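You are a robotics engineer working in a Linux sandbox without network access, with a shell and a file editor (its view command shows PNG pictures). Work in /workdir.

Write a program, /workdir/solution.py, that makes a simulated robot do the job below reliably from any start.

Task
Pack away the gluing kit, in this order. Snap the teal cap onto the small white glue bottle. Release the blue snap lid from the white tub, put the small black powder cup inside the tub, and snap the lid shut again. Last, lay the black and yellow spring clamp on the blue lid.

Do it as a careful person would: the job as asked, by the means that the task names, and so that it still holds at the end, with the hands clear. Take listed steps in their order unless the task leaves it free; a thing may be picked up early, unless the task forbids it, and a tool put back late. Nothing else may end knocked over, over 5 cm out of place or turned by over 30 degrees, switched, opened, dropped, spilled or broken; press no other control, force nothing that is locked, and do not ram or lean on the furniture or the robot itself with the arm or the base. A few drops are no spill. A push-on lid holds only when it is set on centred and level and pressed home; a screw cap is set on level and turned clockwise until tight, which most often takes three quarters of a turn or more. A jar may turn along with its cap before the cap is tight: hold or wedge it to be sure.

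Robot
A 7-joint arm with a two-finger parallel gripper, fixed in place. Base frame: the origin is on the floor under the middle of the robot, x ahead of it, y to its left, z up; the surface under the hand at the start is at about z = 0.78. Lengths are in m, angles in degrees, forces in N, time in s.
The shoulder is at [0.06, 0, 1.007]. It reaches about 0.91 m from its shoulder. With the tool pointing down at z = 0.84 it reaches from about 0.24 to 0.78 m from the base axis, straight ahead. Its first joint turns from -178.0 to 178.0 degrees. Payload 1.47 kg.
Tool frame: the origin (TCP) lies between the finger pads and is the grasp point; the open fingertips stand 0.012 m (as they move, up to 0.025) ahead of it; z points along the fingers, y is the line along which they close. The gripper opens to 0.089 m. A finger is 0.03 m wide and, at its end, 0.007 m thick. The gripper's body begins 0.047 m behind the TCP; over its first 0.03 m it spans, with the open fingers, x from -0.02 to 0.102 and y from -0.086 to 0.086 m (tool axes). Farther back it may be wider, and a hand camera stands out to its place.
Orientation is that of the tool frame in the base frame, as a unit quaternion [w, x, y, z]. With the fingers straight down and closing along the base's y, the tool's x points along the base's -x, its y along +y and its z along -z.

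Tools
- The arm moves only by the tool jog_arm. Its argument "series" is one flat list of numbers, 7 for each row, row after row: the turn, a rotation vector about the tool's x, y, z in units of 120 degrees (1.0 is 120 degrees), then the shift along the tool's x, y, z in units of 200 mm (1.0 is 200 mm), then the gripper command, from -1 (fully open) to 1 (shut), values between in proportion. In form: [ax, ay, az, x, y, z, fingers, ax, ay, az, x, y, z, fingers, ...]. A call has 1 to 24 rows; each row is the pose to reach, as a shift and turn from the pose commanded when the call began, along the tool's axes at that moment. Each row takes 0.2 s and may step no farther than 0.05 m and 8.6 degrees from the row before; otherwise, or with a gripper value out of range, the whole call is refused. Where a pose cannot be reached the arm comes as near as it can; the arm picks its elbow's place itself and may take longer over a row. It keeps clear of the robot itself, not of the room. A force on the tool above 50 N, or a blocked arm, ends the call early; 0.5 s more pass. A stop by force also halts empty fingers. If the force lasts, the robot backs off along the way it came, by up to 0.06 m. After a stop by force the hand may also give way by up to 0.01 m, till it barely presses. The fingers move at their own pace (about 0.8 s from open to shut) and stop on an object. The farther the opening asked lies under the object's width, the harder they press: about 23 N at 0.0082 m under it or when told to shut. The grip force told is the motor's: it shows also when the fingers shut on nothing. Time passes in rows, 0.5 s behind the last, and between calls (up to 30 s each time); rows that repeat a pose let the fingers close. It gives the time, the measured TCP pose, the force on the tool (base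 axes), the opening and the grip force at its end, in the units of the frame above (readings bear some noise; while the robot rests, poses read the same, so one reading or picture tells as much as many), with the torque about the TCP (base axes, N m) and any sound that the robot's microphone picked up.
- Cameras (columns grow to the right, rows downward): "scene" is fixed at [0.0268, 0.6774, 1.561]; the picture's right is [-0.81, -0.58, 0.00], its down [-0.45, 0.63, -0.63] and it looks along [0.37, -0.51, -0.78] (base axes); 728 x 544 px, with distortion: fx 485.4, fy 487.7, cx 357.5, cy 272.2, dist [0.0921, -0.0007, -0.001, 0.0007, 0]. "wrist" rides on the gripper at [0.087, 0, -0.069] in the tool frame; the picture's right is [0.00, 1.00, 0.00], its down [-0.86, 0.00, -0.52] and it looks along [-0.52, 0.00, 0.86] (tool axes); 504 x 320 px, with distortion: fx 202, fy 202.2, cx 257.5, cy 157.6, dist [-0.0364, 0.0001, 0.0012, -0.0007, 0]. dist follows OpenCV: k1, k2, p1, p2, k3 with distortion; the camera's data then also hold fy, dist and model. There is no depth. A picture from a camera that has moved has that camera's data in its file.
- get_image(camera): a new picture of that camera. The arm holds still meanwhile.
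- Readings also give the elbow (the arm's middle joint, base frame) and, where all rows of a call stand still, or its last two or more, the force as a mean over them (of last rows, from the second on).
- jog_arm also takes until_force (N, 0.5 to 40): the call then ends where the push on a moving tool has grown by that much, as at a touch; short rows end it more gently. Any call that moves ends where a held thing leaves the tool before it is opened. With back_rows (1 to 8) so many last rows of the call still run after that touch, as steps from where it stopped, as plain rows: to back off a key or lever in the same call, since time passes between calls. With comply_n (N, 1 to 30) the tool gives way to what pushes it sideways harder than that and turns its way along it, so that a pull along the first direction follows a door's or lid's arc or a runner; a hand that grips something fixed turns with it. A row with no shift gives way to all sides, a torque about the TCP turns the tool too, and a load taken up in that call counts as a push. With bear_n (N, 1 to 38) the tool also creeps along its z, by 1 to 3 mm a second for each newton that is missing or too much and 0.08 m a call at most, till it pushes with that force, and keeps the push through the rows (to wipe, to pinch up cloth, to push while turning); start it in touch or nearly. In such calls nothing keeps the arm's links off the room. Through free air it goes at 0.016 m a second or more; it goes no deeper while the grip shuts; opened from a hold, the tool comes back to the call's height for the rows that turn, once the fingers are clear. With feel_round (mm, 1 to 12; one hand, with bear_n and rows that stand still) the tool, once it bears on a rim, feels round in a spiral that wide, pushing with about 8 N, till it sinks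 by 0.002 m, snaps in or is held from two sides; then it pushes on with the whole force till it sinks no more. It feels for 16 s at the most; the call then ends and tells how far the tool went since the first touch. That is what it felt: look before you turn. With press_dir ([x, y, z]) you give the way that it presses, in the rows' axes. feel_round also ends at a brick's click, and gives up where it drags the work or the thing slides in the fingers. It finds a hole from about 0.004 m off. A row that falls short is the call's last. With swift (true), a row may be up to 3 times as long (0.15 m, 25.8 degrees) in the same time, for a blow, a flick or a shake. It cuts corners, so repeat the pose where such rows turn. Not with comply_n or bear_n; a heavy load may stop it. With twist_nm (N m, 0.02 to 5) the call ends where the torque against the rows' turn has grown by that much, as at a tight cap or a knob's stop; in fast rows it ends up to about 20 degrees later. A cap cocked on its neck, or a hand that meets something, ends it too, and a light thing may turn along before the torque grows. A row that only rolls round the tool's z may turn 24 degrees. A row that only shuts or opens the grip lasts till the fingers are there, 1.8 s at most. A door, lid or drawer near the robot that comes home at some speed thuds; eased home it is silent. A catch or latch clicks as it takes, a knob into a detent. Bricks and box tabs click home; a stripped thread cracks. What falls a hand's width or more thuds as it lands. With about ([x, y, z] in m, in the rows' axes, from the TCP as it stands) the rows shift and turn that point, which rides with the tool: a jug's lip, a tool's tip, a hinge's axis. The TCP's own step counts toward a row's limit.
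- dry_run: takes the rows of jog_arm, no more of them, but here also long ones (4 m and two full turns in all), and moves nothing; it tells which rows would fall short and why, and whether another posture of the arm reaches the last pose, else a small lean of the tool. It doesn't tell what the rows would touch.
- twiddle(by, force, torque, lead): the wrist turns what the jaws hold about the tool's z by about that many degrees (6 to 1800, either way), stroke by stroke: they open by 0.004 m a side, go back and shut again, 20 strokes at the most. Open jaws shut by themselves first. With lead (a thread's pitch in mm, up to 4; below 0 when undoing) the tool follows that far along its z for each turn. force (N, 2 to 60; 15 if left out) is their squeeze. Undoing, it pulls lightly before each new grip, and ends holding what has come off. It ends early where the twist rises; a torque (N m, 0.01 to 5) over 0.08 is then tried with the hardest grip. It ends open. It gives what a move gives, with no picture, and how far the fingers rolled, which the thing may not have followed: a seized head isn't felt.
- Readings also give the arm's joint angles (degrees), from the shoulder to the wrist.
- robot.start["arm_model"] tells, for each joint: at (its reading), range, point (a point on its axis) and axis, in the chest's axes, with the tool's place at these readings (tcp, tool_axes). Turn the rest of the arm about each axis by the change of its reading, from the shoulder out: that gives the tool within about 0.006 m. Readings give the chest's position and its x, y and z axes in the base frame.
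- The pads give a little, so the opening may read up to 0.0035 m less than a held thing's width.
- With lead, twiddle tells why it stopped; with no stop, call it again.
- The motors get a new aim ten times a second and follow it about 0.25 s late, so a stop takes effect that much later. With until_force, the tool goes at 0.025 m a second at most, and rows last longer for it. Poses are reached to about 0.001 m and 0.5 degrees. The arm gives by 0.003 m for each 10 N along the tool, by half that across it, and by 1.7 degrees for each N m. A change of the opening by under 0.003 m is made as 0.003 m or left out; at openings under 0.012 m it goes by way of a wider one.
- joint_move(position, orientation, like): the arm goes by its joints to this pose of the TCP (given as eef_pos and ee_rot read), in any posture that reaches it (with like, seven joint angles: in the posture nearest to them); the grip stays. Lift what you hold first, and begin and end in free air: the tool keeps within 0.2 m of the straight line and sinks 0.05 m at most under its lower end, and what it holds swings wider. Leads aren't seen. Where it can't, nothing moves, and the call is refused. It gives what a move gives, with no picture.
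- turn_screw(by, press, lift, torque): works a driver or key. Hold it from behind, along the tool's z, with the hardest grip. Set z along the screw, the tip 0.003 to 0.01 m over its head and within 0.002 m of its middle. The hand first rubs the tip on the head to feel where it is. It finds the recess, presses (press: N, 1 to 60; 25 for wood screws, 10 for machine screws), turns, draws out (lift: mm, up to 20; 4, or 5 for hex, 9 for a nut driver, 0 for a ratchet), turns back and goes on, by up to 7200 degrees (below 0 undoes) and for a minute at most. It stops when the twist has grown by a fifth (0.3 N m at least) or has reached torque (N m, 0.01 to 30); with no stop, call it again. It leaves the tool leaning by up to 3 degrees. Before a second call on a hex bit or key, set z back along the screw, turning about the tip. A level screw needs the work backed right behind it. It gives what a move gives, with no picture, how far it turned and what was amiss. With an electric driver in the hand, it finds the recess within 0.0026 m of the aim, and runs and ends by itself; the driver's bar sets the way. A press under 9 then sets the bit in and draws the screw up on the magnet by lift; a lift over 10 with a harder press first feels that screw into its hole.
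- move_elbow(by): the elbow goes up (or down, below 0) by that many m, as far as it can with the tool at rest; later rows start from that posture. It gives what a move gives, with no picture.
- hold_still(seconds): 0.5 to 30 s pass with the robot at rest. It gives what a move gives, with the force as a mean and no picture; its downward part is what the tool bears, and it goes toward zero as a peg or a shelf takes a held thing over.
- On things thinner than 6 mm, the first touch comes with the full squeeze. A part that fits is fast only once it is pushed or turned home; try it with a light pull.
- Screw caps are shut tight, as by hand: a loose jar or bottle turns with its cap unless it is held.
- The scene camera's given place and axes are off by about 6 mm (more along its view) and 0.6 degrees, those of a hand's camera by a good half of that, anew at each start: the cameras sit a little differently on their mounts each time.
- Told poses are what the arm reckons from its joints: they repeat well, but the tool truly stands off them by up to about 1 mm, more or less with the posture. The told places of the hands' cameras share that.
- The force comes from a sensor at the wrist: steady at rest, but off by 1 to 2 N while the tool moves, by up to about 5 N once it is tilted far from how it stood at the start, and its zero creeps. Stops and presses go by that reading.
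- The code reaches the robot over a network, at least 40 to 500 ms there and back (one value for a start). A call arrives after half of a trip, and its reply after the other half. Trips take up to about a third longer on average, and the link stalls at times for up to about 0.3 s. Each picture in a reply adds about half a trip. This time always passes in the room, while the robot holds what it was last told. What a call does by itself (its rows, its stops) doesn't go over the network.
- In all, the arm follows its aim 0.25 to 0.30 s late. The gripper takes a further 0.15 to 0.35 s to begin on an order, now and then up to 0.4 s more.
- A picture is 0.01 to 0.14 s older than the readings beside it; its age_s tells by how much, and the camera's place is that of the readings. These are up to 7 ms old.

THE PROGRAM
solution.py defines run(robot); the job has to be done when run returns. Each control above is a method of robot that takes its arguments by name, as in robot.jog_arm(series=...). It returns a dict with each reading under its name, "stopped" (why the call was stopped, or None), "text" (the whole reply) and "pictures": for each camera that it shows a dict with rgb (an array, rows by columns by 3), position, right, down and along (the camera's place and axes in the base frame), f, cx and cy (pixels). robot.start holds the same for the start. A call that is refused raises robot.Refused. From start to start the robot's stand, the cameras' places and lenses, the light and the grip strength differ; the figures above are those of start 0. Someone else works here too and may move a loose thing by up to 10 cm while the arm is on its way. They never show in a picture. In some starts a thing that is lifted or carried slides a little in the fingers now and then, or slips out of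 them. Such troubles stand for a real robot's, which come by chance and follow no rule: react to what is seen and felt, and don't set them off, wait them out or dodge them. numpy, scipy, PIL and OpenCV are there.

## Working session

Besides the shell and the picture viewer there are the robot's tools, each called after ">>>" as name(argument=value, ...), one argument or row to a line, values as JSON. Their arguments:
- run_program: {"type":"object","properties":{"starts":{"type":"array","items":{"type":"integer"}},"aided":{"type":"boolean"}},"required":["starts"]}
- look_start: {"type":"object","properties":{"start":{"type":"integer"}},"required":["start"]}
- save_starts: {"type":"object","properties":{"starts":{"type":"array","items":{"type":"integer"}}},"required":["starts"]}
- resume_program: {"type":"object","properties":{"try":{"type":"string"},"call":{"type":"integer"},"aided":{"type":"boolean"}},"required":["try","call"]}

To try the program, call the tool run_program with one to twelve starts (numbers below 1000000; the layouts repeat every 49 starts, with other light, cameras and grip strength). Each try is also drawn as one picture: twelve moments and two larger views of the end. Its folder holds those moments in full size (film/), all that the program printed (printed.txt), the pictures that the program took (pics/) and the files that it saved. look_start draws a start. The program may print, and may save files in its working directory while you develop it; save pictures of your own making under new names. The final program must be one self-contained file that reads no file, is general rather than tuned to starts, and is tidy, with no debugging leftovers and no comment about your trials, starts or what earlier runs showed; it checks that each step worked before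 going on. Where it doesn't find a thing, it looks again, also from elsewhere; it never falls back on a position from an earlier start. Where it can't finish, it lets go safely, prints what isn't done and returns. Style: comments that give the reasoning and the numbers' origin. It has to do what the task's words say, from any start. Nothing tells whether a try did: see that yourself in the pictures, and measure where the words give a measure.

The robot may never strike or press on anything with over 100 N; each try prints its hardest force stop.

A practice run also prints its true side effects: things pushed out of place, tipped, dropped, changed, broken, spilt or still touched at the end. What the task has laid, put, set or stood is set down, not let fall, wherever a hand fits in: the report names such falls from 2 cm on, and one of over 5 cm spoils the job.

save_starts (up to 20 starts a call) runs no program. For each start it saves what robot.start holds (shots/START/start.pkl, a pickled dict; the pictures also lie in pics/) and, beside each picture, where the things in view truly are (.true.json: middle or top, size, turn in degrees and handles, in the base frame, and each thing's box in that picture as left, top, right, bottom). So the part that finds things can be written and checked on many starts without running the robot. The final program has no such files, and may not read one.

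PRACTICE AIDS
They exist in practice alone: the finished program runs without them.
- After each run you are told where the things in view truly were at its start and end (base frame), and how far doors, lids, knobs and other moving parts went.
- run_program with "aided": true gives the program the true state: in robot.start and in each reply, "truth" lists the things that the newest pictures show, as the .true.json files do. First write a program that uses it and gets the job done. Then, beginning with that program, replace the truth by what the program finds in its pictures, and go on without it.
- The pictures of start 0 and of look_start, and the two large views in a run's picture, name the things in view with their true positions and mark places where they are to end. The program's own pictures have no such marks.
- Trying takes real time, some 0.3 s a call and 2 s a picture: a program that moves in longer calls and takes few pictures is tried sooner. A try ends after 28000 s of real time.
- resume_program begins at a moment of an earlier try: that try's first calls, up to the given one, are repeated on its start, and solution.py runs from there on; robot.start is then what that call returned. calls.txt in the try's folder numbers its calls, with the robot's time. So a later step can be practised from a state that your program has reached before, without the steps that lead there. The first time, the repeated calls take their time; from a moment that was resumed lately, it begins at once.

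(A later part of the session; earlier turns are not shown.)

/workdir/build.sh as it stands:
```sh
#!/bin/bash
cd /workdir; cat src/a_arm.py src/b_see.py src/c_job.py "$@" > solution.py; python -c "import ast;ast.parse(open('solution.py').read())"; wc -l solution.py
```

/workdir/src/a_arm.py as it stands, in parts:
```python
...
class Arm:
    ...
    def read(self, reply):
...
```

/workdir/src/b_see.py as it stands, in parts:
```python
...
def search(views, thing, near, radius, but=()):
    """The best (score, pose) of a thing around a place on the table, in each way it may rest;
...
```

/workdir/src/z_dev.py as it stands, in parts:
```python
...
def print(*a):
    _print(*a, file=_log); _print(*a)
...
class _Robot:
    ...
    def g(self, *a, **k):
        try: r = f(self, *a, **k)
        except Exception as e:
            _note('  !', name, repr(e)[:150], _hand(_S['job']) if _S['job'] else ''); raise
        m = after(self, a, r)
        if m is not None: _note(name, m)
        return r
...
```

```bash
cd /workdir && ./build.sh; for s in 151 317811 150; do echo == $s; grep -n -E "powder|cup|table|Setback|blue lid|!" runs/104_start$s/log.txt | cut -c1-220; done; python cupshots.py 104
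```

```text
1314 solution.py
== 151
1:   0.0 #1   search blue lid v0 score 0.78 [0.428 0.239 0.845 0.012 0.006 0.   ] err [-9.6 13.3  1.9] tilt 0 2.3s
2:  21.9 #16   search blue lid v7 score 0.85 [0.441 0.225 0.84  0.009 0.013 0.   ] err [ 2.7 -1.1 -3.3] tilt 0 4.0s
3:  38.6 #21   search blue lid v9 score 0.86 [0.44  0.223 0.84  0.011 0.005 0.   ] err [ 1.6 -2.8 -2.9] tilt 0 0.7s
4:  44.0 #25   confirm blue lid edged 0.92 seen 0.77 rel 1.00 err [ 1.6 -2.8 -2.6] tilt 0
5:  48.3 #28 approach blue lid err [ 1.6 -2.8 -2.6] tilt 0 | p [0.44   0.2231 0.1294] yaw 202(172) pitch -0.2 w 0.0000 f 23
6:  54.2 #30 touch the top of the blue lid off 0.1 mm
7:  56.1 #31 leave tle [0.679, 0.099, 0.823] t0 tub [0.439, 0.227, 0.815] t0 cup [0.544, 0.333, 0.796] t0 amp [0.285, 0.495, 0.792] t2 lid [0.439, 0.227, 0.848] t0 cap [0.608, 0.029, 0.794] t0
9:  79.7 #43   search powder cup v14 score 0.83 [0.543 0.333 0.78  0.    0.    0.   ] err [-0.8  0.1  0.1] tilt 0 1.3s
12:  79.7 #43 find_kit table 0.7801 mount [-3.4  1.8 -2.4] [-0.05 -0.06  0.19] marks 2232
24: 138.6 #75 leave tle [0.679, 0.1, 0.823] t0 tub [0.439, 0.227, 0.815] t0 cup [0.544, 0.333, 0.796] t0 amp [0.285, 0.495, 0.792] t2 lid [0.439, 0.227, 0.848] t0 cap [0.679, 0.1, 0.861] t0
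30: 171.8 #96 leave tle [0.68, 0.1, 0.823] t0 tub [0.439, 0.227, 0.815] t0 cup [0.544, 0.333, 0.796] t0 amp [0.285, 0.495, 0.792] t2 lid [0.439, 0.227, 0.848] t0 cap [0.68, 0.1, 0.86] t0
31: 176.3 #100   search blue lid v26 score 0.85 [0.438 0.226 0.843 0.009 0.004 0.   ] err [-0.6 -0.6 -0.1] tilt 0 0.8s
32: 187.5 #104   confirm blue lid edged 0.88 seen 1.00 rel 1.00 err [-0.6 -0.4  0.1] tilt 0
33: 194.1 #106 approach blue lid err [-0.6 -0.4  0.1] tilt 0 | p [0.4411 0.2131 0.0438] yaw 281(252) pitch -78.4 w 0.0888 f 0
37: 218.8 #118 leave tle [0.68, 0.1, 0.823] t0 tub [0.439, 0.229, 0.815] t0 cup [0.544, 0.333, 0.796] t0 amp [0.285, 0.495, 0.792] t2 lid [0.439, 0.229, 0.849] t0 cap [0.68, 0.1, 0.86] t0
38: 224.4 #122   search blue lid v29 score 0.86 [0.438 0.229 0.844 0.013 0.008 0.   ] err [-0.7 -0.3  0.2] tilt 0 0.7s
39: 231.6 #127   confirm blue lid edged 0.88 seen 1.00 rel 1.00 err [-0.7 -0.3  0.2] tilt 0
40: 238.4 #130 approach blue lid err [ 0.3 -0.3 -0.8] tilt 0 | p [0.46   0.238  0.0766] yaw 203(172) pitch -0.1 w 0.0888 f 0
43: 244.1 #135 check_grip blue lid seat [-23.6   0.3  13.1] pitch 0.3 err [-0.3 -0.8  0.1] tilt 0
45: 256.2 #140 touch the blue lid off -0.3 mm
48: 266.3 #146 leave tle [0.68, 0.1, 0.823] t0 tub [0.438, 0.229, 0.815] t0 cup [0.544, 0.333, 0.796] t0 amp [0.285, 0.495, 0.792] t2 lid [0.563, 0.229, 0.785] t0 cap [0.68, 0.1, 0.86] t0
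50: 270.9 #150 cup_in_tub False
51: 275.4 #154   search powder cup v36 score 0.75 [0.543 0.333 0.78  0.    0.    0.   ] err [-0.7  0.   0.1] tilt 0 0.2s
52: 282.9 #158   confirm powder cup edged 0.87 seen 0.78 rel 1.00 err [-0.4 -0.1  0.1] tilt 0
53: 289.4 #161 approach powder cup err [-0.4 -0.1  0.1] tilt 0 | p [0.5442 0.333  0.0447] yaw 158(123) pitch -0.0 w 0.0216 f 0
55: 294.6 #165 check_grip powder cup seat [-0.6  0.3 44.6] pitch -0.4 err [-0.9 -0.6 -0.8] tilt 1
56: 299.1 #169 check_grip powder cup seat [-0.6  0.3 44.6] pitch -0.4 err [ 0.2 -0.5 -0.7] tilt 1
59: 310.5 #174 touch the powder cup off -3.9 mm
61: 315.9 #177 leave tle [0.68, 0.1, 0.823] t0 tub [0.438, 0.229, 0.815] t0 cup [0.438, 0.228, 0.806] t3 amp [0.285, 0.495, 0.792] t2 lid [0.563, 0.229, 0.785] t0 cap [0.68, 0.1, 0.86] t0
63: 319.5 #181 cup_in_tub True
64: 324.1 #185   search blue lid v43 score 0.87 [0.563 0.229 0.78  0.021 0.012 0.   ] err [-0.5  0.1  0.2] tilt 0 0.8s
65: 332.6 #189   confirm blue lid edged 0.89 seen 1.00 rel 1.00 err [-0.4  0.  -0.8] tilt 0
66: 339.7 #192 approach blue lid err [ 0.6  0.  -0.8] tilt 1 | p [0.5838 0.2383 0.0147] yaw 202(178) pitch 0.3 w 0.0888 f 0
69: 345.5 #197 check_grip blue lid seat [-24.3  -0.2  15.8] pitch -0.2 err [-1.  -0.5 -0.9] tilt 1
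70: 351.2 #202 check_grip blue lid seat [-24.3  -0.2  15.8] pitch -0.2 err [-1.8 -0.7 -0.9] tilt 7
73: 363.6 #210 touch the blue lid off 2.4 mm
76: 373.1 #216 leave tle [0.68, 0.1, 0.823] t0 tub [0.436, 0.228, 0.815] t0 cup [0.437, 0.228, 0.806] t2 amp [0.285, 0.495, 0.792] t2 lid [0.434, 0.227, 0.852] t4 cap [0.68, 0.1, 0.86] t0
77: 376.9 #220   search blue lid v49 score 0.85 [ 0.434  0.227  0.847  0.059 -0.059  0.   ] err [ 0.3  0.1 -0.4] tilt 4 0.7s
78: 382.8 #224   confirm blue lid edged 0.90 seen 0.78 rel 1.00 err [ 0.3  0.1 -0.5] tilt 4
79: 384.5 #225 approach blue lid err [ 0.3  0.1 -0.5] tilt 4 | p [0.434  0.2273 0.1136] yaw 202(171) pitch 0.2 w 0.0000 f 23
80: 388.4 #227   ! touch Setback('the top of the blue lid is not at the height it should be') p [0.4348 0.2277 0.1019] yaw 202(171) pitch 0.2 w 0.0000 f 23
81:Setback: the top of the blue lid is not at the height it should be
82: 390.0 #228 leave tle [0.68, 0.1, 0.823] t0 tub [0.438, 0.229, 0.815] t0 cup [0.438, 0.229, 0.806] t2 amp [0.285, 0.495, 0.792] t2 lid [0.435, 0.228, 0.852] t4 cap [0.68, 0.1, 0.86] t0
83: 393.6 #232   search blue lid v52 score 0.85 [ 0.435  0.228  0.847  0.051 -0.06   0.   ] err [ 0.2 -0.2 -0.4] tilt 4 0.8s
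84: 398.2 #236   search blue lid v54 score 0.85 [ 0.435  0.227  0.846  0.056 -0.052  0.   ] err [ 0.1 -0.6 -0.8] tilt 4 0.9s
85: 404.8 #240   confirm blue lid edged 0.92 seen 1.00 rel 1.00 err [ 0.1 -0.5 -1. ] tilt 4
86: 414.4 #245 approach blue lid err [ 1.1  2.5 -1. ] tilt 6 | p [0.4441 0.249  0.0775] yaw 247(214) pitch 0.2 w 0.0888 f 0
89: 420.0 #250 check_grip blue lid seat [-24.9   0.3  12.1] pitch 3.7 err [ 0.4 -0.2 -1.3] tilt 6
90: 424.0 #253 check_grip blue lid seat [-24.8   0.5  11.6] pitch 6.2 err [ 0.6 -0.1  0.3] tilt 6
91: 427.0 #255 check_grip blue lid seat [-24.8   0.5  11.6] pitch 6.2 err [ 1.5 -0.4  0.1] tilt 6
93: 433.3 #259 check_grip blue lid seat [-24.8   0.5  11.6] pitch 6.2 err [ 0.5 -0.6  0.1] tilt 9
96: 442.6 #265 touch the blue lid off 0.9 mm
99: 452.3 #271 leave tle [0.68, 0.1, 0.823] t0 tub [0.434, 0.224, 0.815] t0 cup [0.435, 0.223, 0.806] t2 amp [0.285, 0.495, 0.792] t2 lid [0.434, 0.223, 0.849] t0 cap [0.68, 0.1, 0.86] t0
100: 456.5 #275   search blue lid v62 score 0.85 [0.434 0.223 0.844 0.013 0.003 0.   ] err [-0.5  0.3  0.3] tilt 0 0.7s
101: 463.1 #279   confirm blue lid edged 0.90 seen 0.80 rel 1.00 err [-0.5  0.3  0.3] tilt 0
102: 464.8 #280 approach blue lid err [-0.5  0.3  0.3] tilt 0 | p [0.4337 0.2236 0.1129] yaw 248(217) pitch 0.2 w 0.0000 f 20
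103: 469.0 #282 touch the top of the blue lid off -0.2 mm
105: 480.9 #288 leave tle [0.68, 0.1, 0.823] t0 tub [0.434, 0.223, 0.815] t0 cup [0.435, 0.223, 0.805] t1 amp [0.285, 0.495, 0.792] t2 lid [0.434, 0.223, 0.848] t0 cap [0.68, 0.1, 0.86] t0
109: 485.8 #294   ! approach Short('the spring clamp is out of reach') p [0.2172 0.4589 0.1598] yaw 246(175) pitch -0.0 w 0.0748 f 0
110:Setback: the spring clamp is out of reach
118: 531.8 #316   search blue lid v71 score 0.73 [ 0.433  0.223  0.843  0.008 -0.006  0.   ] err [-0.6  0.3  0.1] tilt 0 0.7s
120: 537.1 #320   confirm blue lid edged 0.84 seen 0.25 rel 1.00 err [-0.5  0.   0.1] tilt 0
121: 540.4 #322 approach blue lid err [-0.5  0.   0.1] tilt 0 | p [0.4257 0.2041 0.1132] yaw 248(218) pitch 0.3 w 0.0584 f 28
124: 549.3 #327 leave tle [0.68, 0.1, 0.823] t0 tub [0.434, 0.223, 0.815] t0 cup [0.435, 0.223, 0.805] t0 amp [0.454, 0.214, 0.865] t3 lid [0.434, 0.223, 0.848] t0 cap [0.68, 0.1, 0.86] t0
== 317811
1:   0.0 #1   search blue lid v0 score 0.79 [ 0.443  0.221  0.84  -0.002  0.003  0.   ] err [ 4.7 -4.5 -2.8] tilt 0 2.3s
2:  17.5 #16   search blue lid v7 score 0.86 [ 0.439  0.227  0.84  -0.006  0.01   0.   ] err [ 1.   0.8 -2.7] tilt 0 3.9s
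3:  32.7 #21   search blue lid v9 score 0.87 [0.437 0.227 0.84  0.006 0.019 0.   ] err [-1.   1.1 -2.7] tilt 0 0.8s
4:  37.8 #26   confirm blue lid edged 0.94 seen 0.77 rel 1.00 err [-1.   1.2 -2.8] tilt 0
5:  38.8 #27 approach blue lid err [-1.   1.2 -2.8] tilt 0 | p [0.4373 0.227  0.1292] yaw 202(171) pitch -0.0 w 0.0000 f 24
6:  44.1 #29 touch the top of the blue lid off 0.9 mm
7:  45.7 #30 leave tle [0.679, 0.099, 0.823] t0 tub [0.439, 0.227, 0.815] t0 cup [0.544, 0.333, 0.796] t0 amp [0.285, 0.495, 0.792] t2 lid [0.439, 0.227, 0.848] t0 cap [0.608, 0.029, 0.794] t0
9:  67.6 #44   search powder cup v14 score 0.85 [0.545 0.335 0.781 0.    0.    0.   ] err [1.5 1.6 0.9] tilt 0 1.3s
12:  67.6 #44 find_kit table 0.7809 mount [ 1.4  0.4 -3.9] [-0.17  0.19 -0.37] marks 2603
24: 116.7 #76 leave tle [0.678, 0.099, 0.823] t0 tub [0.439, 0.227, 0.815] t0 cup [0.544, 0.333, 0.796] t0 amp [0.285, 0.495, 0.792] t2 lid [0.439, 0.227, 0.848] t0 cap [0.678, 0.099, 0.861] t0
30: 138.1 #93 leave tle [0.679, 0.099, 0.823] t0 tub [0.439, 0.227, 0.815] t0 cup [0.544, 0.333, 0.796] t0 amp [0.285, 0.495, 0.792] t2 lid [0.439, 0.227, 0.848] t0 cap [0.679, 0.099, 0.86] t0
31: 141.8 #97   search blue lid v26 score 0.87 [0.44  0.228 0.843 0.003 0.02  0.   ] err [1.  0.7 0.1] tilt 0 0.7s
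32: 151.6 #101   confirm blue lid edged 0.89 seen 1.00 rel 1.00 err [ 0.9  0.6 -0.2] tilt 0
33: 157.3 #103 approach blue lid err [ 0.9  0.6 -0.2] tilt 0 | p [0.4425 0.2143 0.0442] yaw 281(252) pitch -77.9 w 0.0889 f 0
37: 176.8 #114 leave tle [0.679, 0.099, 0.823] t0 tub [0.44, 0.229, 0.815] t0 cup [0.544, 0.333, 0.796] t0 amp [0.285, 0.495, 0.792] t2 lid [0.44, 0.229, 0.849] t0 cap [0.679, 0.099, 0.86] t0
38: 181.7 #118   search blue lid v29 score 0.87 [0.441 0.23  0.845 0.007 0.018 0.   ] err [1.1 0.7 0.7] tilt 0 0.7s
39: 186.5 #122   confirm blue lid edged 0.91 seen 1.00 rel 1.00 err [1.2 0.7 0.8] tilt 0
40: 192.3 #125 approach blue lid err [1.2 0.7 0.8] tilt 0 | p [0.4626 0.2384 0.0761] yaw 202(172) pitch 0.2 w 0.0889 f 0
43: 196.6 #130 check_grip blue lid seat [-23.2   0.3  12.6] pitch 0.0 err [1.5 1.2 0.6] tilt 0
45: 207.4 #135 touch the blue lid off -0.0 mm
48: 215.7 #141 leave tle [0.679, 0.099, 0.823] t0 tub [0.44, 0.229, 0.815] t0 cup [0.544, 0.333, 0.796] t0 amp [0.285, 0.495, 0.792] t2 lid [0.397, 0.345, 0.785] t0 cap [0.679, 0.099, 0.86] t0
50: 219.3 #145 cup_in_tub False
51: 222.5 #149   search powder cup v36 score 0.76 [0.545 0.334 0.781 0.    0.    0.   ] err [1.1 1.3 0.9] tilt 0 0.2s
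52: 227.7 #153   confirm powder cup edged 0.76 seen 0.78 rel 0.93 err [1.1 1.5 0.9] tilt 0
53: 231.9 #155 approach powder cup err [1.1 1.5 0.9] tilt 0 | p [0.5444 0.3343 0.0445] yaw 225(190) pitch -0.1 w 0.0220 f 0
55: 236.4 #159 check_grip powder cup seat [ 0.6  0.4 44.3] pitch -0.1 err [1.7 1.2 0.2] tilt 0
56: 239.6 #163 check_grip powder cup seat [ 0.6  0.4 44.3] pitch -0.1 err [0.9 1.1 0.2] tilt 0
59: 248.0 #167 touch the powder cup off -1.2 mm
61: 252.3 #170 leave tle [0.679, 0.099, 0.823] t0 tub [0.44, 0.229, 0.815] t0 cup [0.439, 0.228, 0.806] t3 amp [0.285, 0.495, 0.792] t2 lid [0.397, 0.345, 0.785] t0 cap [0.679, 0.099, 0.86] t0
63: 255.0 #174 cup_in_tub True
64: 258.1 #178   search blue lid v43 score 0.87 [ 0.398  0.346  0.78  -0.004  0.008  0.   ] err [1.5 1.  0.5] tilt 0 0.7s
65: 266.9 #183   confirm blue lid edged 0.79 seen 1.00 rel 1.00 err [1.3 1.  0.2] tilt 0
66: 273.6 #187 approach blue lid err [0.3 2.  0.2] tilt 0 | p [0.3983 0.3696 0.0149] yaw 270(222) pitch 0.1 w 0.0886 f 0
69: 278.2 #192 check_grip blue lid seat [-24.1   0.2  15.9] pitch -0.2 err [ 0.1  2.3 -0. ] tilt 0
70: 282.5 #196 check_grip blue lid seat [-24.1   0.2  15.9] pitch -0.2 err [ 0.9  0.6 -0.3] tilt 8
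73: 290.8 #203 touch the blue lid off -0.2 mm
76: 298.3 #209 leave tle [0.679, 0.099, 0.823] t0 tub [0.435, 0.227, 0.815] t0 cup [0.435, 0.226, 0.806] t3 amp [0.285, 0.495, 0.792] t2 lid [0.435, 0.227, 0.849] t0 cap [0.679, 0.099, 0.86] t0
77: 301.5 #213   search blue lid v49 score 0.87 [ 0.436  0.228  0.844 -0.     0.019  0.   ] err [0.8 1.  0.4] tilt 0 0.8s
78: 306.2 #217   confirm blue lid edged 0.91 seen 0.80 rel 1.00 err [0.7 1.  0.8] tilt 0
79: 307.3 #218 approach blue lid err [0.7 1.  0.8] tilt 0 | p [0.4358 0.228  0.1132] yaw 202(171) pitch 0.3 w 0.0000 f 20
80: 311.0 #220 touch the top of the blue lid off -0.2 mm
82: 321.2 #226 leave tle [0.679, 0.099, 0.823] t0 tub [0.435, 0.227, 0.815] t0 cup [0.435, 0.227, 0.806] t2 amp [0.285, 0.495, 0.792] t2 lid [0.435, 0.227, 0.848] t0 cap [0.679, 0.099, 0.86] t0
89: 347.1 #244   confirm blue lid edged 0.91 seen 0.26 rel 1.00 err [0.9 1.1 1.3] tilt 0
90: 349.4 #246 approach blue lid err [0.9 1.1 1.3] tilt 0 | p [0.4178 0.2194 0.1134] yaw 203(171) pitch -0.3 w 0.0583 f 28
93: 357.0 #251 leave tle [0.679, 0.099, 0.823] t0 tub [0.435, 0.227, 0.815] t0 cup [0.435, 0.227, 0.806] t2 amp [0.444, 0.207, 0.865] t3 lid [0.435, 0.227, 0.848] t0 cap [0.679, 0.099, 0.86] t0
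== 150
1:   0.0 #1   search blue lid v0 score 0.79 [0.406 0.259 0.846 0.004 0.017 0.   ] err [ 2.5 -3.3  3.1] tilt 0 2.7s
2:  19.8 #16   search blue lid v7 score 0.85 [ 0.405  0.258  0.839  0.01  -0.02   0.   ] err [ 2.  -4.  -4.4] tilt 0 4.1s
3:  36.9 #22   search blue lid v9 score 0.87 [ 0.403  0.257  0.838 -0.001  0.006  0.   ] err [-0.3 -5.1 -5. ] tilt 0 0.7s
4:  41.3 #26   confirm blue lid edged 0.92 seen 0.77 rel 1.00 err [-0.3 -5.1 -5.1] tilt 0
5:  42.6 #27 approach blue lid err [-0.3 -5.1 -5.1] tilt 0 | p [0.4024 0.257  0.1295] yaw 225(188) pitch -0.0 w 0.0000 f 21
6:  48.2 #29 touch the top of the blue lid off 0.1 mm
7:  49.9 #30 leave tle [0.643, 0.135, 0.823] t0 tub [0.403, 0.262, 0.815] t0 cup [0.509, 0.368, 0.796] t0 amp [0.25, 0.531, 0.792] t2 lid [0.403, 0.262, 0.848] t0 cap [0.573, 0.064, 0.794] t0
9:  71.8 #42   search powder cup v14 score 0.86 [0.509 0.368 0.78  0.    0.    0.   ] err [-0.3  0.4  0.1] tilt 0 1.4s
12:  71.8 #42 find_kit table 0.7801 mount [-2.5  0.9 -5.8] [-0.28  0.21  0.2 ] marks 2898
24: 124.2 #74 leave tle [0.643, 0.136, 0.823] t0 tub [0.403, 0.262, 0.815] t0 cup [0.509, 0.368, 0.796] t0 amp [0.25, 0.531, 0.792] t2 lid [0.403, 0.262, 0.848] t0 cap [0.644, 0.135, 0.861] t0
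30: 150.9 #93 leave tle [0.644, 0.136, 0.823] t0 tub [0.403, 0.262, 0.815] t0 cup [0.509, 0.368, 0.796] t0 amp [0.25, 0.531, 0.792] t2 lid [0.403, 0.262, 0.848] t0 cap [0.644, 0.136, 0.86] t0
31: 154.7 #97   search blue lid v26 score 0.87 [ 0.403  0.262  0.843 -0.003  0.01   0.   ] err [ 0.5 -0.4  0.4] tilt 0 0.7s
32: 165.0 #101   confirm blue lid edged 0.90 seen 1.00 rel 1.00 err [ 0.5 -0.4  0.1] tilt 0
33: 171.0 #103 approach blue lid err [ 0.5 -0.4  0.1] tilt 0 | p [0.4078 0.2496 0.0437] yaw 287(252) pitch -77.8 w 0.0885 f 0
37: 193.8 #115 leave tle [0.644, 0.136, 0.823] t0 tub [0.404, 0.264, 0.815] t0 cup [0.509, 0.368, 0.796] t0 amp [0.25, 0.531, 0.792] t2 lid [0.404, 0.264, 0.849] t0 cap [0.644, 0.136, 0.86] t0
38: 199.0 #119   search blue lid v29 score 0.87 [0.404 0.264 0.845 0.009 0.009 0.   ] err [ 0.2 -0.2  0.7] tilt 0 0.7s
39: 204.6 #123   confirm blue lid edged 0.93 seen 1.00 rel 1.00 err [ 0.2 -0.1  0.3] tilt 0
40: 210.9 #126 approach blue lid err [ 1.2 -0.1 -0.7] tilt 0 | p [0.4276 0.2639 0.0761] yaw 180(144) pitch 0.2 w 0.0885 f 0
43: 215.7 #131 check_grip blue lid seat [-24.6  -0.   12.2] pitch 0.1 err [ 0.3 -0.3 -0. ] tilt 1
45: 226.1 #136 touch the blue lid off 0.6 mm
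48: 235.2 #142 leave tle [0.644, 0.136, 0.823] t0 tub [0.403, 0.264, 0.815] t0 cup [0.509, 0.368, 0.796] t0 amp [0.25, 0.531, 0.792] t2 lid [0.483, 0.168, 0.785] t0 cap [0.644, 0.136, 0.86] t0
50: 239.1 #146 cup_in_tub False
51: 242.7 #150   search powder cup v36 score 0.76 [0.508 0.369 0.78  0.    0.    0.   ] err [-0.7  0.6  0.1] tilt 0 0.2s
52: 248.3 #154   confirm powder cup edged 0.73 seen 0.80 rel 1.00 err [-0.6  0.6  0.1] tilt 0
53: 252.9 #156 approach powder cup err [-0.6  0.6  0.1] tilt 0 | p [0.5087 0.3691 0.0438] yaw 225(185) pitch -0.2 w 0.0215 f 0
55: 257.5 #160 check_grip powder cup seat [-0.7 -0.  43.8] pitch -0.2 err [-0.3 -0.3  0.3] tilt 1
56: 261.1 #164 check_grip powder cup seat [-0.7 -0.  43.8] pitch -0.2 err [ 0.3  0.1 -0.5] tilt 1
59: 272.5 #170 touch the powder cup off -1.5 mm
61: 277.1 #173 leave tle [0.644, 0.136, 0.823] t0 tub [0.403, 0.264, 0.815] t0 cup [0.404, 0.264, 0.806] t3 amp [0.25, 0.531, 0.792] t2 lid [0.483, 0.168, 0.785] t0 cap [0.644, 0.136, 0.86] t0
63: 280.5 #177 cup_in_tub True
64: 284.7 #181   search blue lid v43 score 0.88 [0.483 0.168 0.78  0.01  0.005 0.   ] err [ 0.1 -0.1 -0.2] tilt 0 0.7s
65: 295.8 #187   confirm blue lid edged 0.92 seen 1.00 rel 1.00 err [ 0.1 -0.2 -0.8] tilt 0
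66: 301.9 #190 approach blue lid err [ 0.1 -1.2 -0.8] tilt 0 | p [0.4994 0.1518 0.0149] yaw 135(116) pitch 0.5 w 0.0889 f 0
69: 307.5 #195 check_grip blue lid seat [-23.8  -0.4  16.3] pitch 0.1 err [-0.1 -0.1 -0.4] tilt 0
70: 311.2 #199 check_grip blue lid seat [-23.8  -0.4  16.3] pitch 0.1 err [-0.3  0.4  0. ] tilt 8
73: 320.6 #206 touch the blue lid off -0.4 mm
76: 329.2 #212 leave tle [0.644, 0.136, 0.823] t0 tub [0.399, 0.265, 0.815] t0 cup [0.4, 0.265, 0.806] t2 amp [0.25, 0.531, 0.792] t2 lid [0.399, 0.266, 0.849] t0 cap [0.644, 0.136, 0.86] t0
77: 333.4 #216   search blue lid v49 score 0.86 [0.399 0.265 0.844 0.004 0.008 0.   ] err [-0.2 -0.8  0.4] tilt 0 0.7s
78: 338.5 #220   confirm blue lid edged 0.93 seen 0.80 rel 1.00 err [-0.2 -0.8  0.2] tilt 0
79: 339.8 #221 approach blue lid err [-0.2 -0.8  0.2] tilt 0 | p [0.3986 0.265  0.1132] yaw 225(187) pitch 0.1 w 0.0000 f 23
80: 343.7 #223 touch the top of the blue lid off 0.1 mm
82: 358.2 #231 leave tle [0.644, 0.136, 0.823] t0 tub [0.399, 0.266, 0.815] t0 cup [0.4, 0.265, 0.806] t2 amp [0.25, 0.531, 0.792] t2 lid [0.399, 0.266, 0.848] t0 cap [0.644, 0.136, 0.86] t0
89: 384.8 #249   confirm blue lid edged 0.87 seen 0.25 rel 1.00 err [-0.1 -0.9  1.5] tilt 0
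90: 387.6 #251 approach blue lid err [-0.1 -0.9  1.5] tilt 0 | p [0.3851 0.2501 0.1133] yaw 225(188) pitch 0.1 w 0.0585 f 27
93: 395.6 #256 leave tle [0.644, 0.136, 0.823] t0 tub [0.399, 0.266, 0.815] t0 cup [0.4, 0.265, 0.806] t2 amp [0.416, 0.25, 0.865] t3 lid [0.399, 0.266, 0.848] t0 cap [0.644, 0.136, 0.86] t0
```

```bash
cd /workdir && sed -n '159,178p' runs/104_start151/calls.log | cut -c1-200; echo; sed -n '154,171p' runs/104_start317811/calls.log | cut -c1-200; echo;  sed -n '155,174p' runs/104_start150/calls.log | cut -c1-200; grep -h "touch the powder cup" runs/*/log.txt | awk '{print $(NF-1)}' | sort -n | tr '\n' ' '; grep -n -E "^(TUB_FLOOR|LID_|CAP_)" -B1 -A1 src/b_see.py
```

```text
#159 284.7 jog_arm 2 {} [0.5431, 0.3336, 0.871] F [0.0, 0.2, -0.1] w 0.0216 
#160 285.9 jog_arm 2 {} [0.5441, 0.3323, 0.8698] F [0.1, 0.2, -0.1] w 0.0216 
#161 289.4 jog_arm 13 {'until_force': 2.5} [0.5442, 0.333, 0.8248] F [0.0, 0.2, -0.1] w 0.0216 
#162 290.8 jog_arm 1 {} [0.5439, 0.3329, 0.8247] F [-0.1, 0.1, 0.1] w 0.0351 
#163 292.3 jog_arm 3 {} [0.5439, 0.3329, 0.8247] F [-0.2, 0.1, 0.0] w 0.0351 
#164 294.6 jog_arm 7 {} [0.5447, 0.3325, 0.9078] F [0.0, 0.2, -0.8] w 0.0351 
#165 294.6 get_image 0 {} None F None w None 
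#166 294.6 dry_run 3 {} None F None w None 
#167 297.8 jog_arm 8 {} [0.4368, 0.2287, 0.908] F [0.0, 0.0, -0.9] w 0.0351 
#168 299.1 jog_arm 2 {'until_force': 6} [0.4382, 0.2287, 0.9059] F [0.0, 0.0, -0.8] w 0.0351 
#169 299.1 get_image 0 {} None F None w None 
#170 300.9 jog_arm 2 {} [0.4368, 0.2286, 0.9059] F [0.1, 0.0, -0.8] w 0.0351 
#171 305.3 jog_arm 18 {'until_force': 2.5} [0.4377, 0.2289, 0.8414] F [0.1, 0.2, -0.7] w 0.0351 
#172 307.6 jog_arm 7 {'until_force': 2.5} [0.4379, 0.2294, 0.8324] F [-0.1, 0.1, 1.3] w 0.0356 stopped in row 7: the force on the tool changed by as much a
#173 309.1 jog_arm 3 {'until_force': 3.0} [0.4385, 0.2294, 0.8316] F [-0.1, 0.0, 3.8] w 0.0356 
#174 310.5 jog_arm 3 {'until_force': 3.0} [0.4374, 0.2287, 0.8298] F [0.3, 0.2, 4.4] w 0.0356 
#175 312.2 jog_arm 1 {} [0.4374, 0.2286, 0.8282] F [0.1, 0.1, 0.7] w 0.022 
#176 313.6 jog_arm 3 {} [0.4374, 0.2286, 0.8282] F [0.2, 0.1, 0.5] w 0.022 
#177 315.9 jog_arm 7 {} [0.4374, 0.2284, 0.9395] F [0.0, 0.1, -0.1] w 0.022 
#178 317.4 jog_arm 3 {} [0.3825, 0.242, 0.9397] F [0.1, 0.0, -0.2] w 0.022 

#154 228.8 jog_arm 2 {} [0.5454, 0.3348, 0.8712] F [0.5, -0.1, 0.3] w 0.022 
#155 231.9 jog_arm 13 {'until_force': 2.5} [0.5444, 0.3343, 0.8254] F [0.4, -0.1, -0.1] w 0.022 
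#156 233.3 jog_arm 1 {} [0.5444, 0.3343, 0.8252] F [0.6, -0.4, -0.3] w 0.0356 
#157 234.4 jog_arm 3 {} [0.5444, 0.3343, 0.8252] F [0.4, -0.1, -0.4] w 0.0356 
#158 236.4 jog_arm 7 {} [0.5449, 0.3341, 0.9085] F [0.3, 0.1, -0.8] w 0.0356 
#159 236.4 get_image 0 {} None F None w None 
#160 236.4 dry_run 2 {} None F None w None 
#161 238.6 jog_arm 7 {} [0.4405, 0.2288, 0.9086] F [0.3, 0.1, -0.8] w 0.0356 
#162 239.6 jog_arm 2 {'until_force': 6} [0.4404, 0.2301, 0.9065] F [0.3, 0.0, -0.5] w 0.0356 
#163 239.6 get_image 0 {} None F None w None 
#164 240.7 jog_arm 2 {} [0.4403, 0.23, 0.9062] F [0.6, -0.1, -0.4] w 0.0356 
#165 244.9 jog_arm 18 {'until_force': 2.5} [0.4397, 0.2288, 0.842] F [0.0, -0.2, -0.6] w 0.0356 
#166 246.9 jog_arm 7 {'until_force': 2.5} [0.4405, 0.2293, 0.8336] F [0.4, 0.0, 0.8] w 0.0356 stopped in row 7: the force on the tool changed by as much a
#167 248.0 jog_arm 3 {'until_force': 3.0} [0.4403, 0.2293, 0.833] F [0.5, -0.1, 1.2] w 0.0356 stopped in row 3: the force on the tool changed by as much a
#168 249.2 jog_arm 1 {} [0.4402, 0.2292, 0.8332] F [0.4, 0.0, 0.3] w 0.0216 
#169 250.4 jog_arm 3 {} [0.4402, 0.2292, 0.8333] F [0.3, -0.1, 0.3] w 0.0216 
#170 252.3 jog_arm 7 {} [0.44, 0.2289, 0.9401] F [0.3, -0.1, -0.1] w 0.0216 
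#171 253.5 jog_arm 3 {} [0.3859, 0.2434, 0.9411] F [0.3, -0.3, 0.2] w 0.0216 

#155 249.6 jog_arm 2 {} [0.5082, 0.3686, 0.8707] F [-0.4, -0.1, -0.1] w 0.0215 
#156 252.9 jog_arm 13 {'until_force': 2.5} [0.5087, 0.3691, 0.8239] F [-0.3, -0.5, -0.1] w 0.0215 
#157 254.2 jog_arm 1 {} [0.5087, 0.3691, 0.8239] F [-0.5, -0.3, -0.4] w 0.0351 
#158 255.5 jog_arm 3 {} [0.5087, 0.3691, 0.8239] F [-0.5, -0.1, -0.6] w 0.0351 
#159 257.5 jog_arm 7 {} [0.5093, 0.3691, 0.9081] F [-0.2, -0.2, -1.0] w 0.0351 
#160 257.5 get_image 0 {} None F None w None 
#161 257.5 dry_run 2 {} None F None w None 
#162 260.1 jog_arm 7 {} [0.4022, 0.2635, 0.9076] F [-0.2, -0.2, -1.0] w 0.0351 
#163 261.1 jog_arm 2 {'until_force': 6} [0.4036, 0.2636, 0.9053] F [-0.3, -0.3, -1.0] w 0.0351 
#164 261.1 get_image 0 {} None F None w None 
#165 262.5 jog_arm 2 {} [0.4032, 0.2636, 0.9038] F [-0.5, -0.1, -0.7] w 0.0351 
#166 263.6 jog_arm 2 {} [0.4023, 0.2645, 0.9059] F [-0.2, -0.1, -0.9] w 0.0351 
#167 264.6 jog_arm 2 {} [0.4035, 0.2635, 0.9045] F [-0.6, -0.2, -0.6] w 0.0351 
#168 268.7 jog_arm 17 {'until_force': 2.5} [0.4031, 0.2639, 0.8407] F [-0.8, -0.1, -0.5] w 0.0351 
#169 270.8 jog_arm 7 {'until_force': 2.5} [0.4034, 0.2645, 0.8321] F [-0.7, -0.4, 0.3] w 0.0351 stopped in row 7: the force on the tool changed by as much a
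#170 272.5 jog_arm 3 {'until_force': 3.0} [0.404, 0.2646, 0.8314] F [-0.4, -0.4, 1.1] w 0.0351 stopped in row 3: the force on the tool changed by as much a
#171 273.8 jog_arm 1 {} [0.4039, 0.2644, 0.8306] F [-0.2, -0.6, 0.5] w 0.0215 
#172 275.1 jog_arm 3 {} [0.4039, 0.2644, 0.8308] F [-0.4, -0.8, 0.4] w 0.0215 
#173 277.1 jog_arm 7 {} [0.4039, 0.2645, 0.9404] F [-0.4, -0.2, 0.2] w 0.0215 
#174 279.0 jog_arm 6 {} [0.3465, 0.2702, 0.94] F [-0.3, -0.4, -0.3] w 0.0215 
-4.1 -4.1 -4.0 -4.0 -4.0 -3.9 -3.9 -3.7 -3.5 -3.5 -3.4 -3.4 -3.4 -3.4 -3.4 -3.3 -3.3 -3.3 -2.2 -1.9 -1.9 -1.9 -1.9 -1.8 -1.8 -1.8 -1.8 -1.8 -1.8 -1.8 -1.7 -1.7 -1.7 -1.7 -1.7 -1.7 -1.7 -1.7 -1.6 -1.6 -1.6 -1.6 -1.6 -1.6 -1.6 -1.6 -1.5 -1.5 -1.5 -1.5 -1.5 -1.5 -1.5 -1.5 -1.5 -1.5 -1.5 -1.5 -1.5 -1.4 -1.4 -1.4 -1.4 -1.4 -1.4 -1.4 -1.3 -1.3 -1.3 -1.3 -1.3 -1.3 -1.3 -1.3 -1.3 -1.3 -1.2 -1.2 -1.2 -1.2 -1.2 -1.2 -1.2 -1.2 -1.2 -1.2 -1.2 -1.2 -1.2 -1.2 -1.2 -1.2 -1.1 -1.1 -1.1 -1.1 -1.1 -1.1 -1.1 -1.1 -1.1 -1.0 -1.0 -0.9 -0.9 -0.8 -0.6 -0.6 -0.5 -0.2 54-# Heights above the table, as felt with the fingertips.
55:CAP_SEAT, CAP_TOP = 0.067, 0.0954       # the cap's mouth and top, while it sits loose on the bottle
56:LID_SEAT, LID_TOP = 0.063, 0.073        # the underside and top of the shut lid
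57:LID_LOOSE = 0.0012                      # what it stands higher until it is pressed home
58:TUB_FLOOR = 0.009                       # the top of the powder in the tub
59:LID_RADIUS = 0.045
60-
```

View /tmp/cups.png

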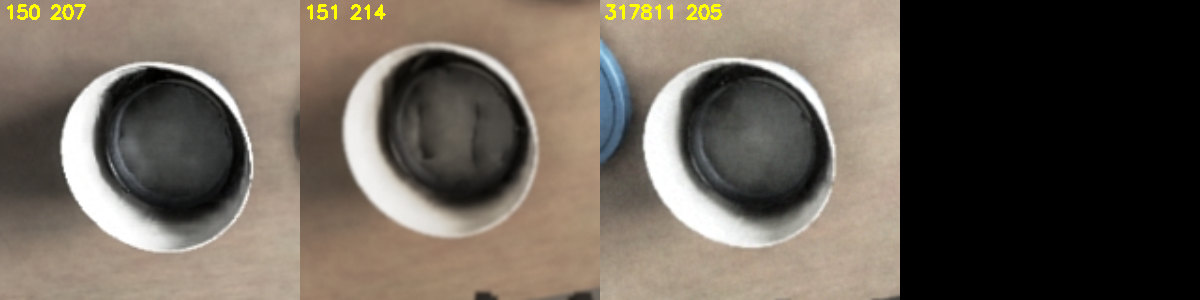

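```bash
cd /workdir && for d in runs/*_start*; do if [ -f $d/printed.txt ]; then n=$(grep -c -E "slipped|no longer|not to be seen on" $d/printed.txt); if [ $n -gt 0 ]; then echo "$d slips $n | $(tail -1 $d/printed.txt | cut -c1-60) | $(grep -h 'Slip(' $d/log.txt 2>/dev/null | head -1 | cut -c1-20)"; fi; fi; done | tail -70; for s in 64 71 108; do ls -d runs/*_start$s; done
```

```text
runs/034_start13 slips 3 | Not done: snap the lid shut; lay the clamp on the lid |  419.3 #251   ! appr
runs/034_start6 slips 1 | The gluing kit is packed away. |  315.7 #195   ! appr
runs/039_start11 slips 2 | Not done: snap the cap onto the bottle; release the lid and  | 
runs/039_start13 slips 1 | Not done: snap the lid shut; lay the clamp on the lid | 
runs/043_start36 slips 1 | The gluing kit is packed away. | 
runs/043_start39 slips 1 | The gluing kit is packed away. | 
runs/046_start60 slips 1 | The gluing kit is packed away. | 
runs/046_start71 slips 6 | Not done: snap the lid shut; lay the clamp on the lid |  407.1 #230   ! appr
runs/056_start31 slips 1 | {'centre': [0.322, 0.362, 0.785], 'yaw': -80.0, 'tilt': 0} |  365.3 #29   ! bear_
runs/058_start40 slips 2 | END snap {'centre': [0.421, 0.205, 0.848], 'yaw': 21.0, 'til |  252.9 #147   ! feel
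runs/058_start45 slips 1 | END snap {'centre': [0.438, 0.23, 0.848], 'yaw': 119.0, 'til |  225.1 #135   ! feel
runs/058_start48 slips 2 | END snap {'centre': [0.445, 0.234, 0.848], 'yaw': -61.0, 'ti |  300.1 #159   ! appr
runs/058_start50 slips 3 | END snap {'centre': [0.433, 0.154, 0.848], 'yaw': 23.0, 'til |  269.6 #143   ! appr
runs/061_start50 slips 1 | END snap {'centre': [0.43, 0.158, 0.848], 'yaw': 179.0, 'til |  292.8 #157   ! appr
runs/061_start55 slips 1 | END snap {'centre': [0.436, 0.157, 0.848], 'yaw': -133.0, 't | 
runs/062_start75 slips 1 | The gluing kit is packed away. | 
runs/063_start45 slips 1 | RESULT False {'centre': [0.337, 0.285, 0.792], 'yaw': 58.0,  |  471.9 #38   ! appro
runs/065_start88 slips 1 | The gluing kit is packed away. | 
runs/065_start91 slips 1 | The gluing kit is packed away. | 
runs/066_start20987 slips 1 | The gluing kit is packed away. | 
runs/066_start500021 slips 2 | The gluing kit is packed away. | 
runs/066_start999331 slips 1 | The gluing kit is packed away. | 
runs/067_start999331 slips 1 | The gluing kit is packed away. | 
runs/070_start101 slips 1 | The gluing kit is packed away. | 
runs/070_start103 slips 1 | The gluing kit is packed away. | 
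runs/071_start101 slips 1 | END snap {'centre': [0.397, 0.266, 0.848], 'yaw': -80.0, 'ti |  264.3 #151   ! appr
runs/072_start112 slips 1 | The gluing kit is packed away. | 
runs/079_start108 slips 1 | True True True | 
runs/086_start33331 slips 1 | The gluing kit is packed away. | 
runs/086_start577215 slips 1 | The gluing kit is packed away. | 
runs/086_start7919 slips 4 | The gluing kit is packed away. | 
runs/090_start11 slips 1 | The gluing kit is packed away. |  348.5 #129   ! appr
runs/095_start7919 slips 1 | True True | 
runs/097_start7919 slips 2 | Setback: the held thing slipped out of the fingers | 
runs/098_start130 slips 1 | The gluing kit is packed away. | 
runs/099_start742617 slips 4 | Not done: snap the cap onto the bottle; release the lid and  | 
runs/101_start357911 slips 1 | The gluing kit is packed away. | 
runs/103_start147 slips 2 | Not done: snap the cap onto the bottle; release the lid and  | 
runs/103_start149 slips 1 | The gluing kit is packed away. | 
runs/103_start196418 slips 1 | The gluing kit is packed away. | 
runs/046_start64
runs/046_start71
runs/072_start108
runs/073_start108
runs/074_start108
runs/075_start108
runs/076_start108
runs/077_start108
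runs/078_start108
runs/079_start108
runs/080_start108
runs/081_start108
runs/082_start108
runs/083_start108
runs/084_start108
```

```bash
cd /workdir && python - <<'E'
import glob,re
# first stop of the cup's set-down: the load left at rest, and how deep the hand ended
rows=[]
for d in sorted(glob.glob('runs/*_start*')):
    try: L=open(d+'/log.txt').read().splitlines(); C=open(d+'/calls.log').read().splitlines()
    except: continue
    calls={int(c.split()[0][1:]):c for c in C if c.startswith('#')}
    for l in L:
        m=re.search(r'#(\d+) touch the powder cup off (\S+)',l)
        if not m: continue
        n=int(m[1]); seq=[]
        for k in range(n-8,n+1):
            c=calls.get(k,''); g=re.search(r"jog_arm (\d+) (\{.*\}) \[(.*?)\] F \[(.*?)\]",c)
            if g: seq.append((int(g[1]),g[2],float(g[3].split(',')[2]),float(g[4].split(',')[2]),'stopped' in c))
        i=max(j for j,s in enumerate(seq) if s[0]>=5)
        base=seq[i-1][3]
        rows.append((float(m[2]),d,[(round(s[3]-base,1),round((s[2]-seq[-1][2])*1e3+float(m[2]),1),s[4]) for s in seq[i:]]))
for r in sorted(rows): print(r)
E
```

```text
(-4.1, 'runs/058_start49', [(1.8, -0.9, True), (4.3, -1.8, False), (5.5, -4.1, False)])
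(-4.1, 'runs/061_start45', [(1.5, -1.1, True), (4.0, -1.7, False), (5.2, -4.1, False)])
(-4.0, 'runs/039_start15', [(2.3, -1.2, True), (4.4, -2.0, False), (4.9, -4.0, False)])
(-4.0, 'runs/046_start67', [(1.4, -1.0, True), (3.6, -2.2, False), (4.5, -4.0, False)])
(-4.0, 'runs/062_start80', [(2.2, -1.4, True), (3.9, -1.8, False), (4.9, -4.0, False)])
(-3.9, 'runs/043_start36', [(1.1, -1.0, True), (3.7, -1.8, False), (4.9, -3.9, False)])
(-3.9, 'runs/104_start151', [(2.0, -1.3, True), (4.5, -2.1, False), (5.1, -3.9, False)])
(-3.7, 'runs/058_start44', [(1.6, -0.4, True), (4.4, -2.3, False), (4.0, -3.7, False)])
(-3.5, 'runs/046_start68', [(1.3, -1.4, True), (3.9, -2.3, False), (4.8, -3.5, False)])
(-3.5, 'runs/101_start357911', [(2.0, -0.7, True), (4.4, -1.7, False), (5.1, -3.5, False)])
(-3.4, 'runs/042_start21', [(1.6, -0.9, True), (4.1, -2.6, False), (4.9, -3.4, False)])
(-3.4, 'runs/043_start28', [(1.0, -1.0, True), (3.4, -2.4, False), (4.2, -3.4, False)])
(-3.4, 'runs/043_start32', [(0.8, -1.0, True), (3.6, -2.0, False), (4.9, -3.4, False)])
(-3.4, 'runs/061_start56', [(1.5, -0.3, True), (4.2, -1.9, False), (5.4, -3.4, False)])
(-3.4, 'runs/070_start96', [(1.6, -1.1, True), (4.3, -2.2, False), (5.2, -3.4, False)])
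(-3.3, 'runs/043_start29', [(1.3, -1.6, True), (3.0, -2.4, False), (4.4, -3.3, False)])
(-3.3, 'runs/061_start54', [(1.6, -1.2, True), (3.6, -1.9, False), (4.5, -3.3, False)])
(-3.3, 'runs/071_start45', [(1.6, -0.9, True), (3.9, -1.6, False), (5.1, -3.3, False)])
(-2.2, 'runs/043_start33', [(0.9, -0.9, True), (1.6, -2.2, True)])
(-1.9, 'runs/043_start31', [(1.2, -0.8, True), (1.9, -1.9, True)])
(-1.9, 'runs/046_start62', [(1.4, -0.6, True), (2.1, -1.9, True)])
(-1.9, 'runs/071_start99', [(1.0, -0.4, True), (1.8, -1.9, True)])
(-1.9, 'runs/101_start918273', [(0.9, -0.7, True), (2.3, -1.9, True)])
(-1.8, 'runs/042_start27', [(0.6, -1.1, True), (1.8, -1.8, True)])
(-1.8, 'runs/046_start70', [(1.2, -0.4, True), (1.5, -1.8, True)])
(-1.8, 'runs/058_start47', [(1.7, -0.3, True), (2.0, -1.8, True)])
(-1.8, 'runs/062_start76', [(1.2, -1.1, True), (2.2, -1.8, True)])
(-1.8, 'runs/062_start78', [(1.4, -0.7, True), (2.4, -1.8, True)])
(-1.8, 'runs/062_start79', [(1.5, -0.7, True), (1.4, -1.8, True)])
(-1.8, 'runs/071_start43', [(1.5, -0.8, True), (2.0, -1.8, True)])
(-1.7, 'runs/039_start6', [(1.7, -0.9, True), (2.4, -1.7, True)])
(-1.7, 'runs/042_start23', [(1.5, -1.3, True), (2.0, -1.7, True)])
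(-1.7, 'runs/046_start63', [(1.5, -0.6, True), (1.8, -1.7, True)])
(-1.7, 'runs/061_start43', [(1.7, -1.2, True), (1.8, -1.7, True)])
(-1.7, 'runs/061_start47', [(1.3, -0.9, True), (1.7, -1.7, True)])
(-1.7, 'runs/070_start103', [(1.2, -0.5, True), (1.9, -1.7, True)])
(-1.7, 'runs/071_start103', [(1.3, -1.3, True), (1.8, -1.7, True)])
(-1.6, 'runs/042_start26', [(1.2, -0.4, True), (1.2, -1.6, True)])
(-1.6, 'runs/042_start7', [(1.3, -0.5, True), (2.1, -1.6, True)])
(-1.6, 'runs/046_start71', [(1.2, -0.5, True), (2.1, -1.6, True)])
(-1.6, 'runs/058_start50', [(1.2, -0.6, True), (2.2, -1.6, True)])
(-1.6, 'runs/062_start75', [(1.8, -0.9, True), (1.5, -1.6, True)])
(-1.6, 'runs/067_start500021', [(1.3, -0.7, True), (1.4, -1.6, True)])
(-1.6, 'runs/070_start97', [(1.5, -0.3, True), (2.2, -1.6, True)])
(-1.6, 'runs/071_start47', [(1.2, -0.8, True), (1.8, -1.6, True)])
(-1.5, 'runs/042_start13', [(1.4, -1.0, True), (2.3, -1.5, True)])
(-1.5, 'runs/043_start30', [(1.6, -1.2, True), (1.6, -1.5, True)])
(-1.5, 'runs/043_start38', [(1.0, -0.8, True), (1.8, -1.5, True)])
(-1.5, 'runs/046_start69', [(1.1, -1.1, True), (1.9, -1.5, True)])
(-1.5, 'runs/058_start42', [(1.5, -0.7, True), (1.5, -1.5, True)])
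(-1.5, 'runs/058_start48', [(2.0, -0.6, True), (2.2, -1.5, True)])
(-1.5, 'runs/061_start50', [(1.8, -0.1, True), (1.9, -1.5, True)])
(-1.5, 'runs/062_start73', [(1.2, -0.7, True), (2.0, -1.5, True)])
(-1.5, 'runs/071_start98', [(1.6, -1.1, True), (2.2, -1.5, True)])
(-1.5, 'runs/087_start7919', [(1.4, -0.4, True), (1.5, -1.5, True)])
(-1.5, 'runs/102_start140', [(2.2, -1.3, True), (2.7, -1.5, True)])
(-1.5, 'runs/104_start150', [(0.8, -0.8, True), (1.6, -1.5, True)])
(-1.4, 'runs/042_start10', [(1.4, -0.6, True), (1.9, -1.4, True)])
(-1.4, 'runs/042_start22', [(1.3, -0.2, True), (1.0, -1.4, True)])
(-1.4, 'runs/058_start41', [(1.7, -0.2, True), (1.9, -1.4, True)])
(-1.4, 'runs/058_start43', [(1.9, -0.7, True), (2.1, -1.4, True)])
(-1.4, 'runs/061_start55', [(1.3, -0.7, True), (2.1, -1.4, True)])
(-1.4, 'runs/070_start99', [(1.5, -0.5, True), (1.6, -1.4, True)])
(-1.4, 'runs/102_start742617', [(1.2, -0.8, True), (2.0, -1.4, True)])
(-1.3, 'runs/042_start24', [(1.5, -0.2, True), (2.1, -1.3, True)])
(-1.3, 'runs/046_start60', [(1.4, -0.6, True), (1.8, -1.3, True)])
(-1.3, 'runs/046_start65', [(0.9, -0.7, True), (1.5, -1.3, True)])
(-1.3, 'runs/058_start45', [(1.1, -0.3, True), (1.2, -1.3, True)])
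(-1.3, 'runs/062_start81', [(1.2, -0.8, True), (2.1, -1.3, True)])
(-1.3, 'runs/062_start82', [(1.0, -0.8, True), (1.7, -1.3, True)])
(-1.3, 'runs/070_start100', [(0.9, -0.3, True), (1.9, -1.3, True)])
(-1.3, 'runs/070_start101', [(1.6, -0.3, True), (1.5, -1.3, True)])
(-1.3, 'runs/070_start102', [(1.3, -0.5, True), (2.0, -1.3, True)])
(-1.3, 'runs/078_start108', [(1.4, -1.0, True), (1.4, -1.3, True)])
(-1.2, 'runs/039_start13', [(1.5, -0.7, True), (2.2, -1.2, True)])
(-1.2, 'runs/042_start25', [(1.4, -0.7, True), (1.6, -1.2, True)])
(-1.2, 'runs/043_start34', [(1.9, -0.1, True), (1.4, -1.2, True)])
(-1.2, 'runs/043_start35', [(1.2, -0.8, True), (1.6, -1.2, True)])
(-1.2, 'runs/043_start37', [(1.1, -0.6, True), (1.7, -1.2, True)])
(-1.2, 'runs/058_start40', [(1.2, -0.5, True), (2.5, -1.2, True)])
(-1.2, 'runs/058_start51', [(1.4, -0.8, True), (2.3, -1.2, True)])
(-1.2, 'runs/061_start48', [(1.3, -0.2, True), (1.6, -1.2, True)])
(-1.2, 'runs/061_start52', [(0.8, -0.5, True), (1.6, -1.2, True)])
(-1.2, 'runs/061_start57', [(1.4, -0.7, True), (1.9, -1.2, True)])
(-1.2, 'runs/062_start77', [(1.0, -0.3, True), (1.0, -1.2, True)])
(-1.2, 'runs/067_start999331', [(2.0, -0.7, True), (2.1, -1.2, True)])
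(-1.2, 'runs/070_start98', [(1.1, -0.4, True), (1.6, -1.2, True)])
(-1.2, 'runs/071_start101', [(1.5, -0.5, True), (1.8, -1.2, True)])
(-1.2, 'runs/071_start96', [(1.2, 0.1, True), (1.6, -1.2, True)])
(-1.2, 'runs/104_start317811', [(1.4, -0.6, True), (1.8, -1.2, True)])
(-1.1, 'runs/042_start11', [(1.4, -0.4, True), (1.4, -1.1, True)])
(-1.1, 'runs/042_start20', [(1.9, -0.5, True), (1.9, -1.1, True)])
(-1.1, 'runs/043_start39', [(1.3, -0.3, True), (1.9, -1.1, True)])
(-1.1, 'runs/058_start46', [(1.7, -0.6, True), (2.1, -1.1, True)])
(-1.1, 'runs/061_start53', [(1.7, -0.4, True), (1.1, -1.1, True)])
(-1.1, 'runs/062_start72', [(1.9, 0.4, True), (1.7, -1.1, True)])
(-1.1, 'runs/062_start74', [(1.5, -0.2, True), (2.1, -1.1, True)])
(-1.1, 'runs/100_start742617', [(1.8, -0.0, True), (1.9, -1.1, True)])
(-1.0, 'runs/071_start100', [(1.9, -0.1, True), (1.4, -1.0, True)])
(-1.0, 'runs/088_start7919', [(1.2, -0.5, True), (1.8, -1.0, True)])
(-0.9, 'runs/071_start48', [(1.5, 0.1, True), (1.3, -0.9, True)])
(-0.9, 'runs/090_start11', [(1.5, -0.4, True), (1.4, -0.9, True)])
(-0.8, 'runs/062_start83', [(1.7, -0.1, True), (1.1, -0.8, True)])
(-0.6, 'runs/046_start61', [(1.1, 0.5, True), (1.0, -0.6, True)])
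(-0.6, 'runs/046_start66', [(1.5, 0.1, True), (1.4, -0.6, True)])
(-0.2, 'runs/061_start51', [(1.4, 0.8, True), (1.5, -0.2, True)])
```

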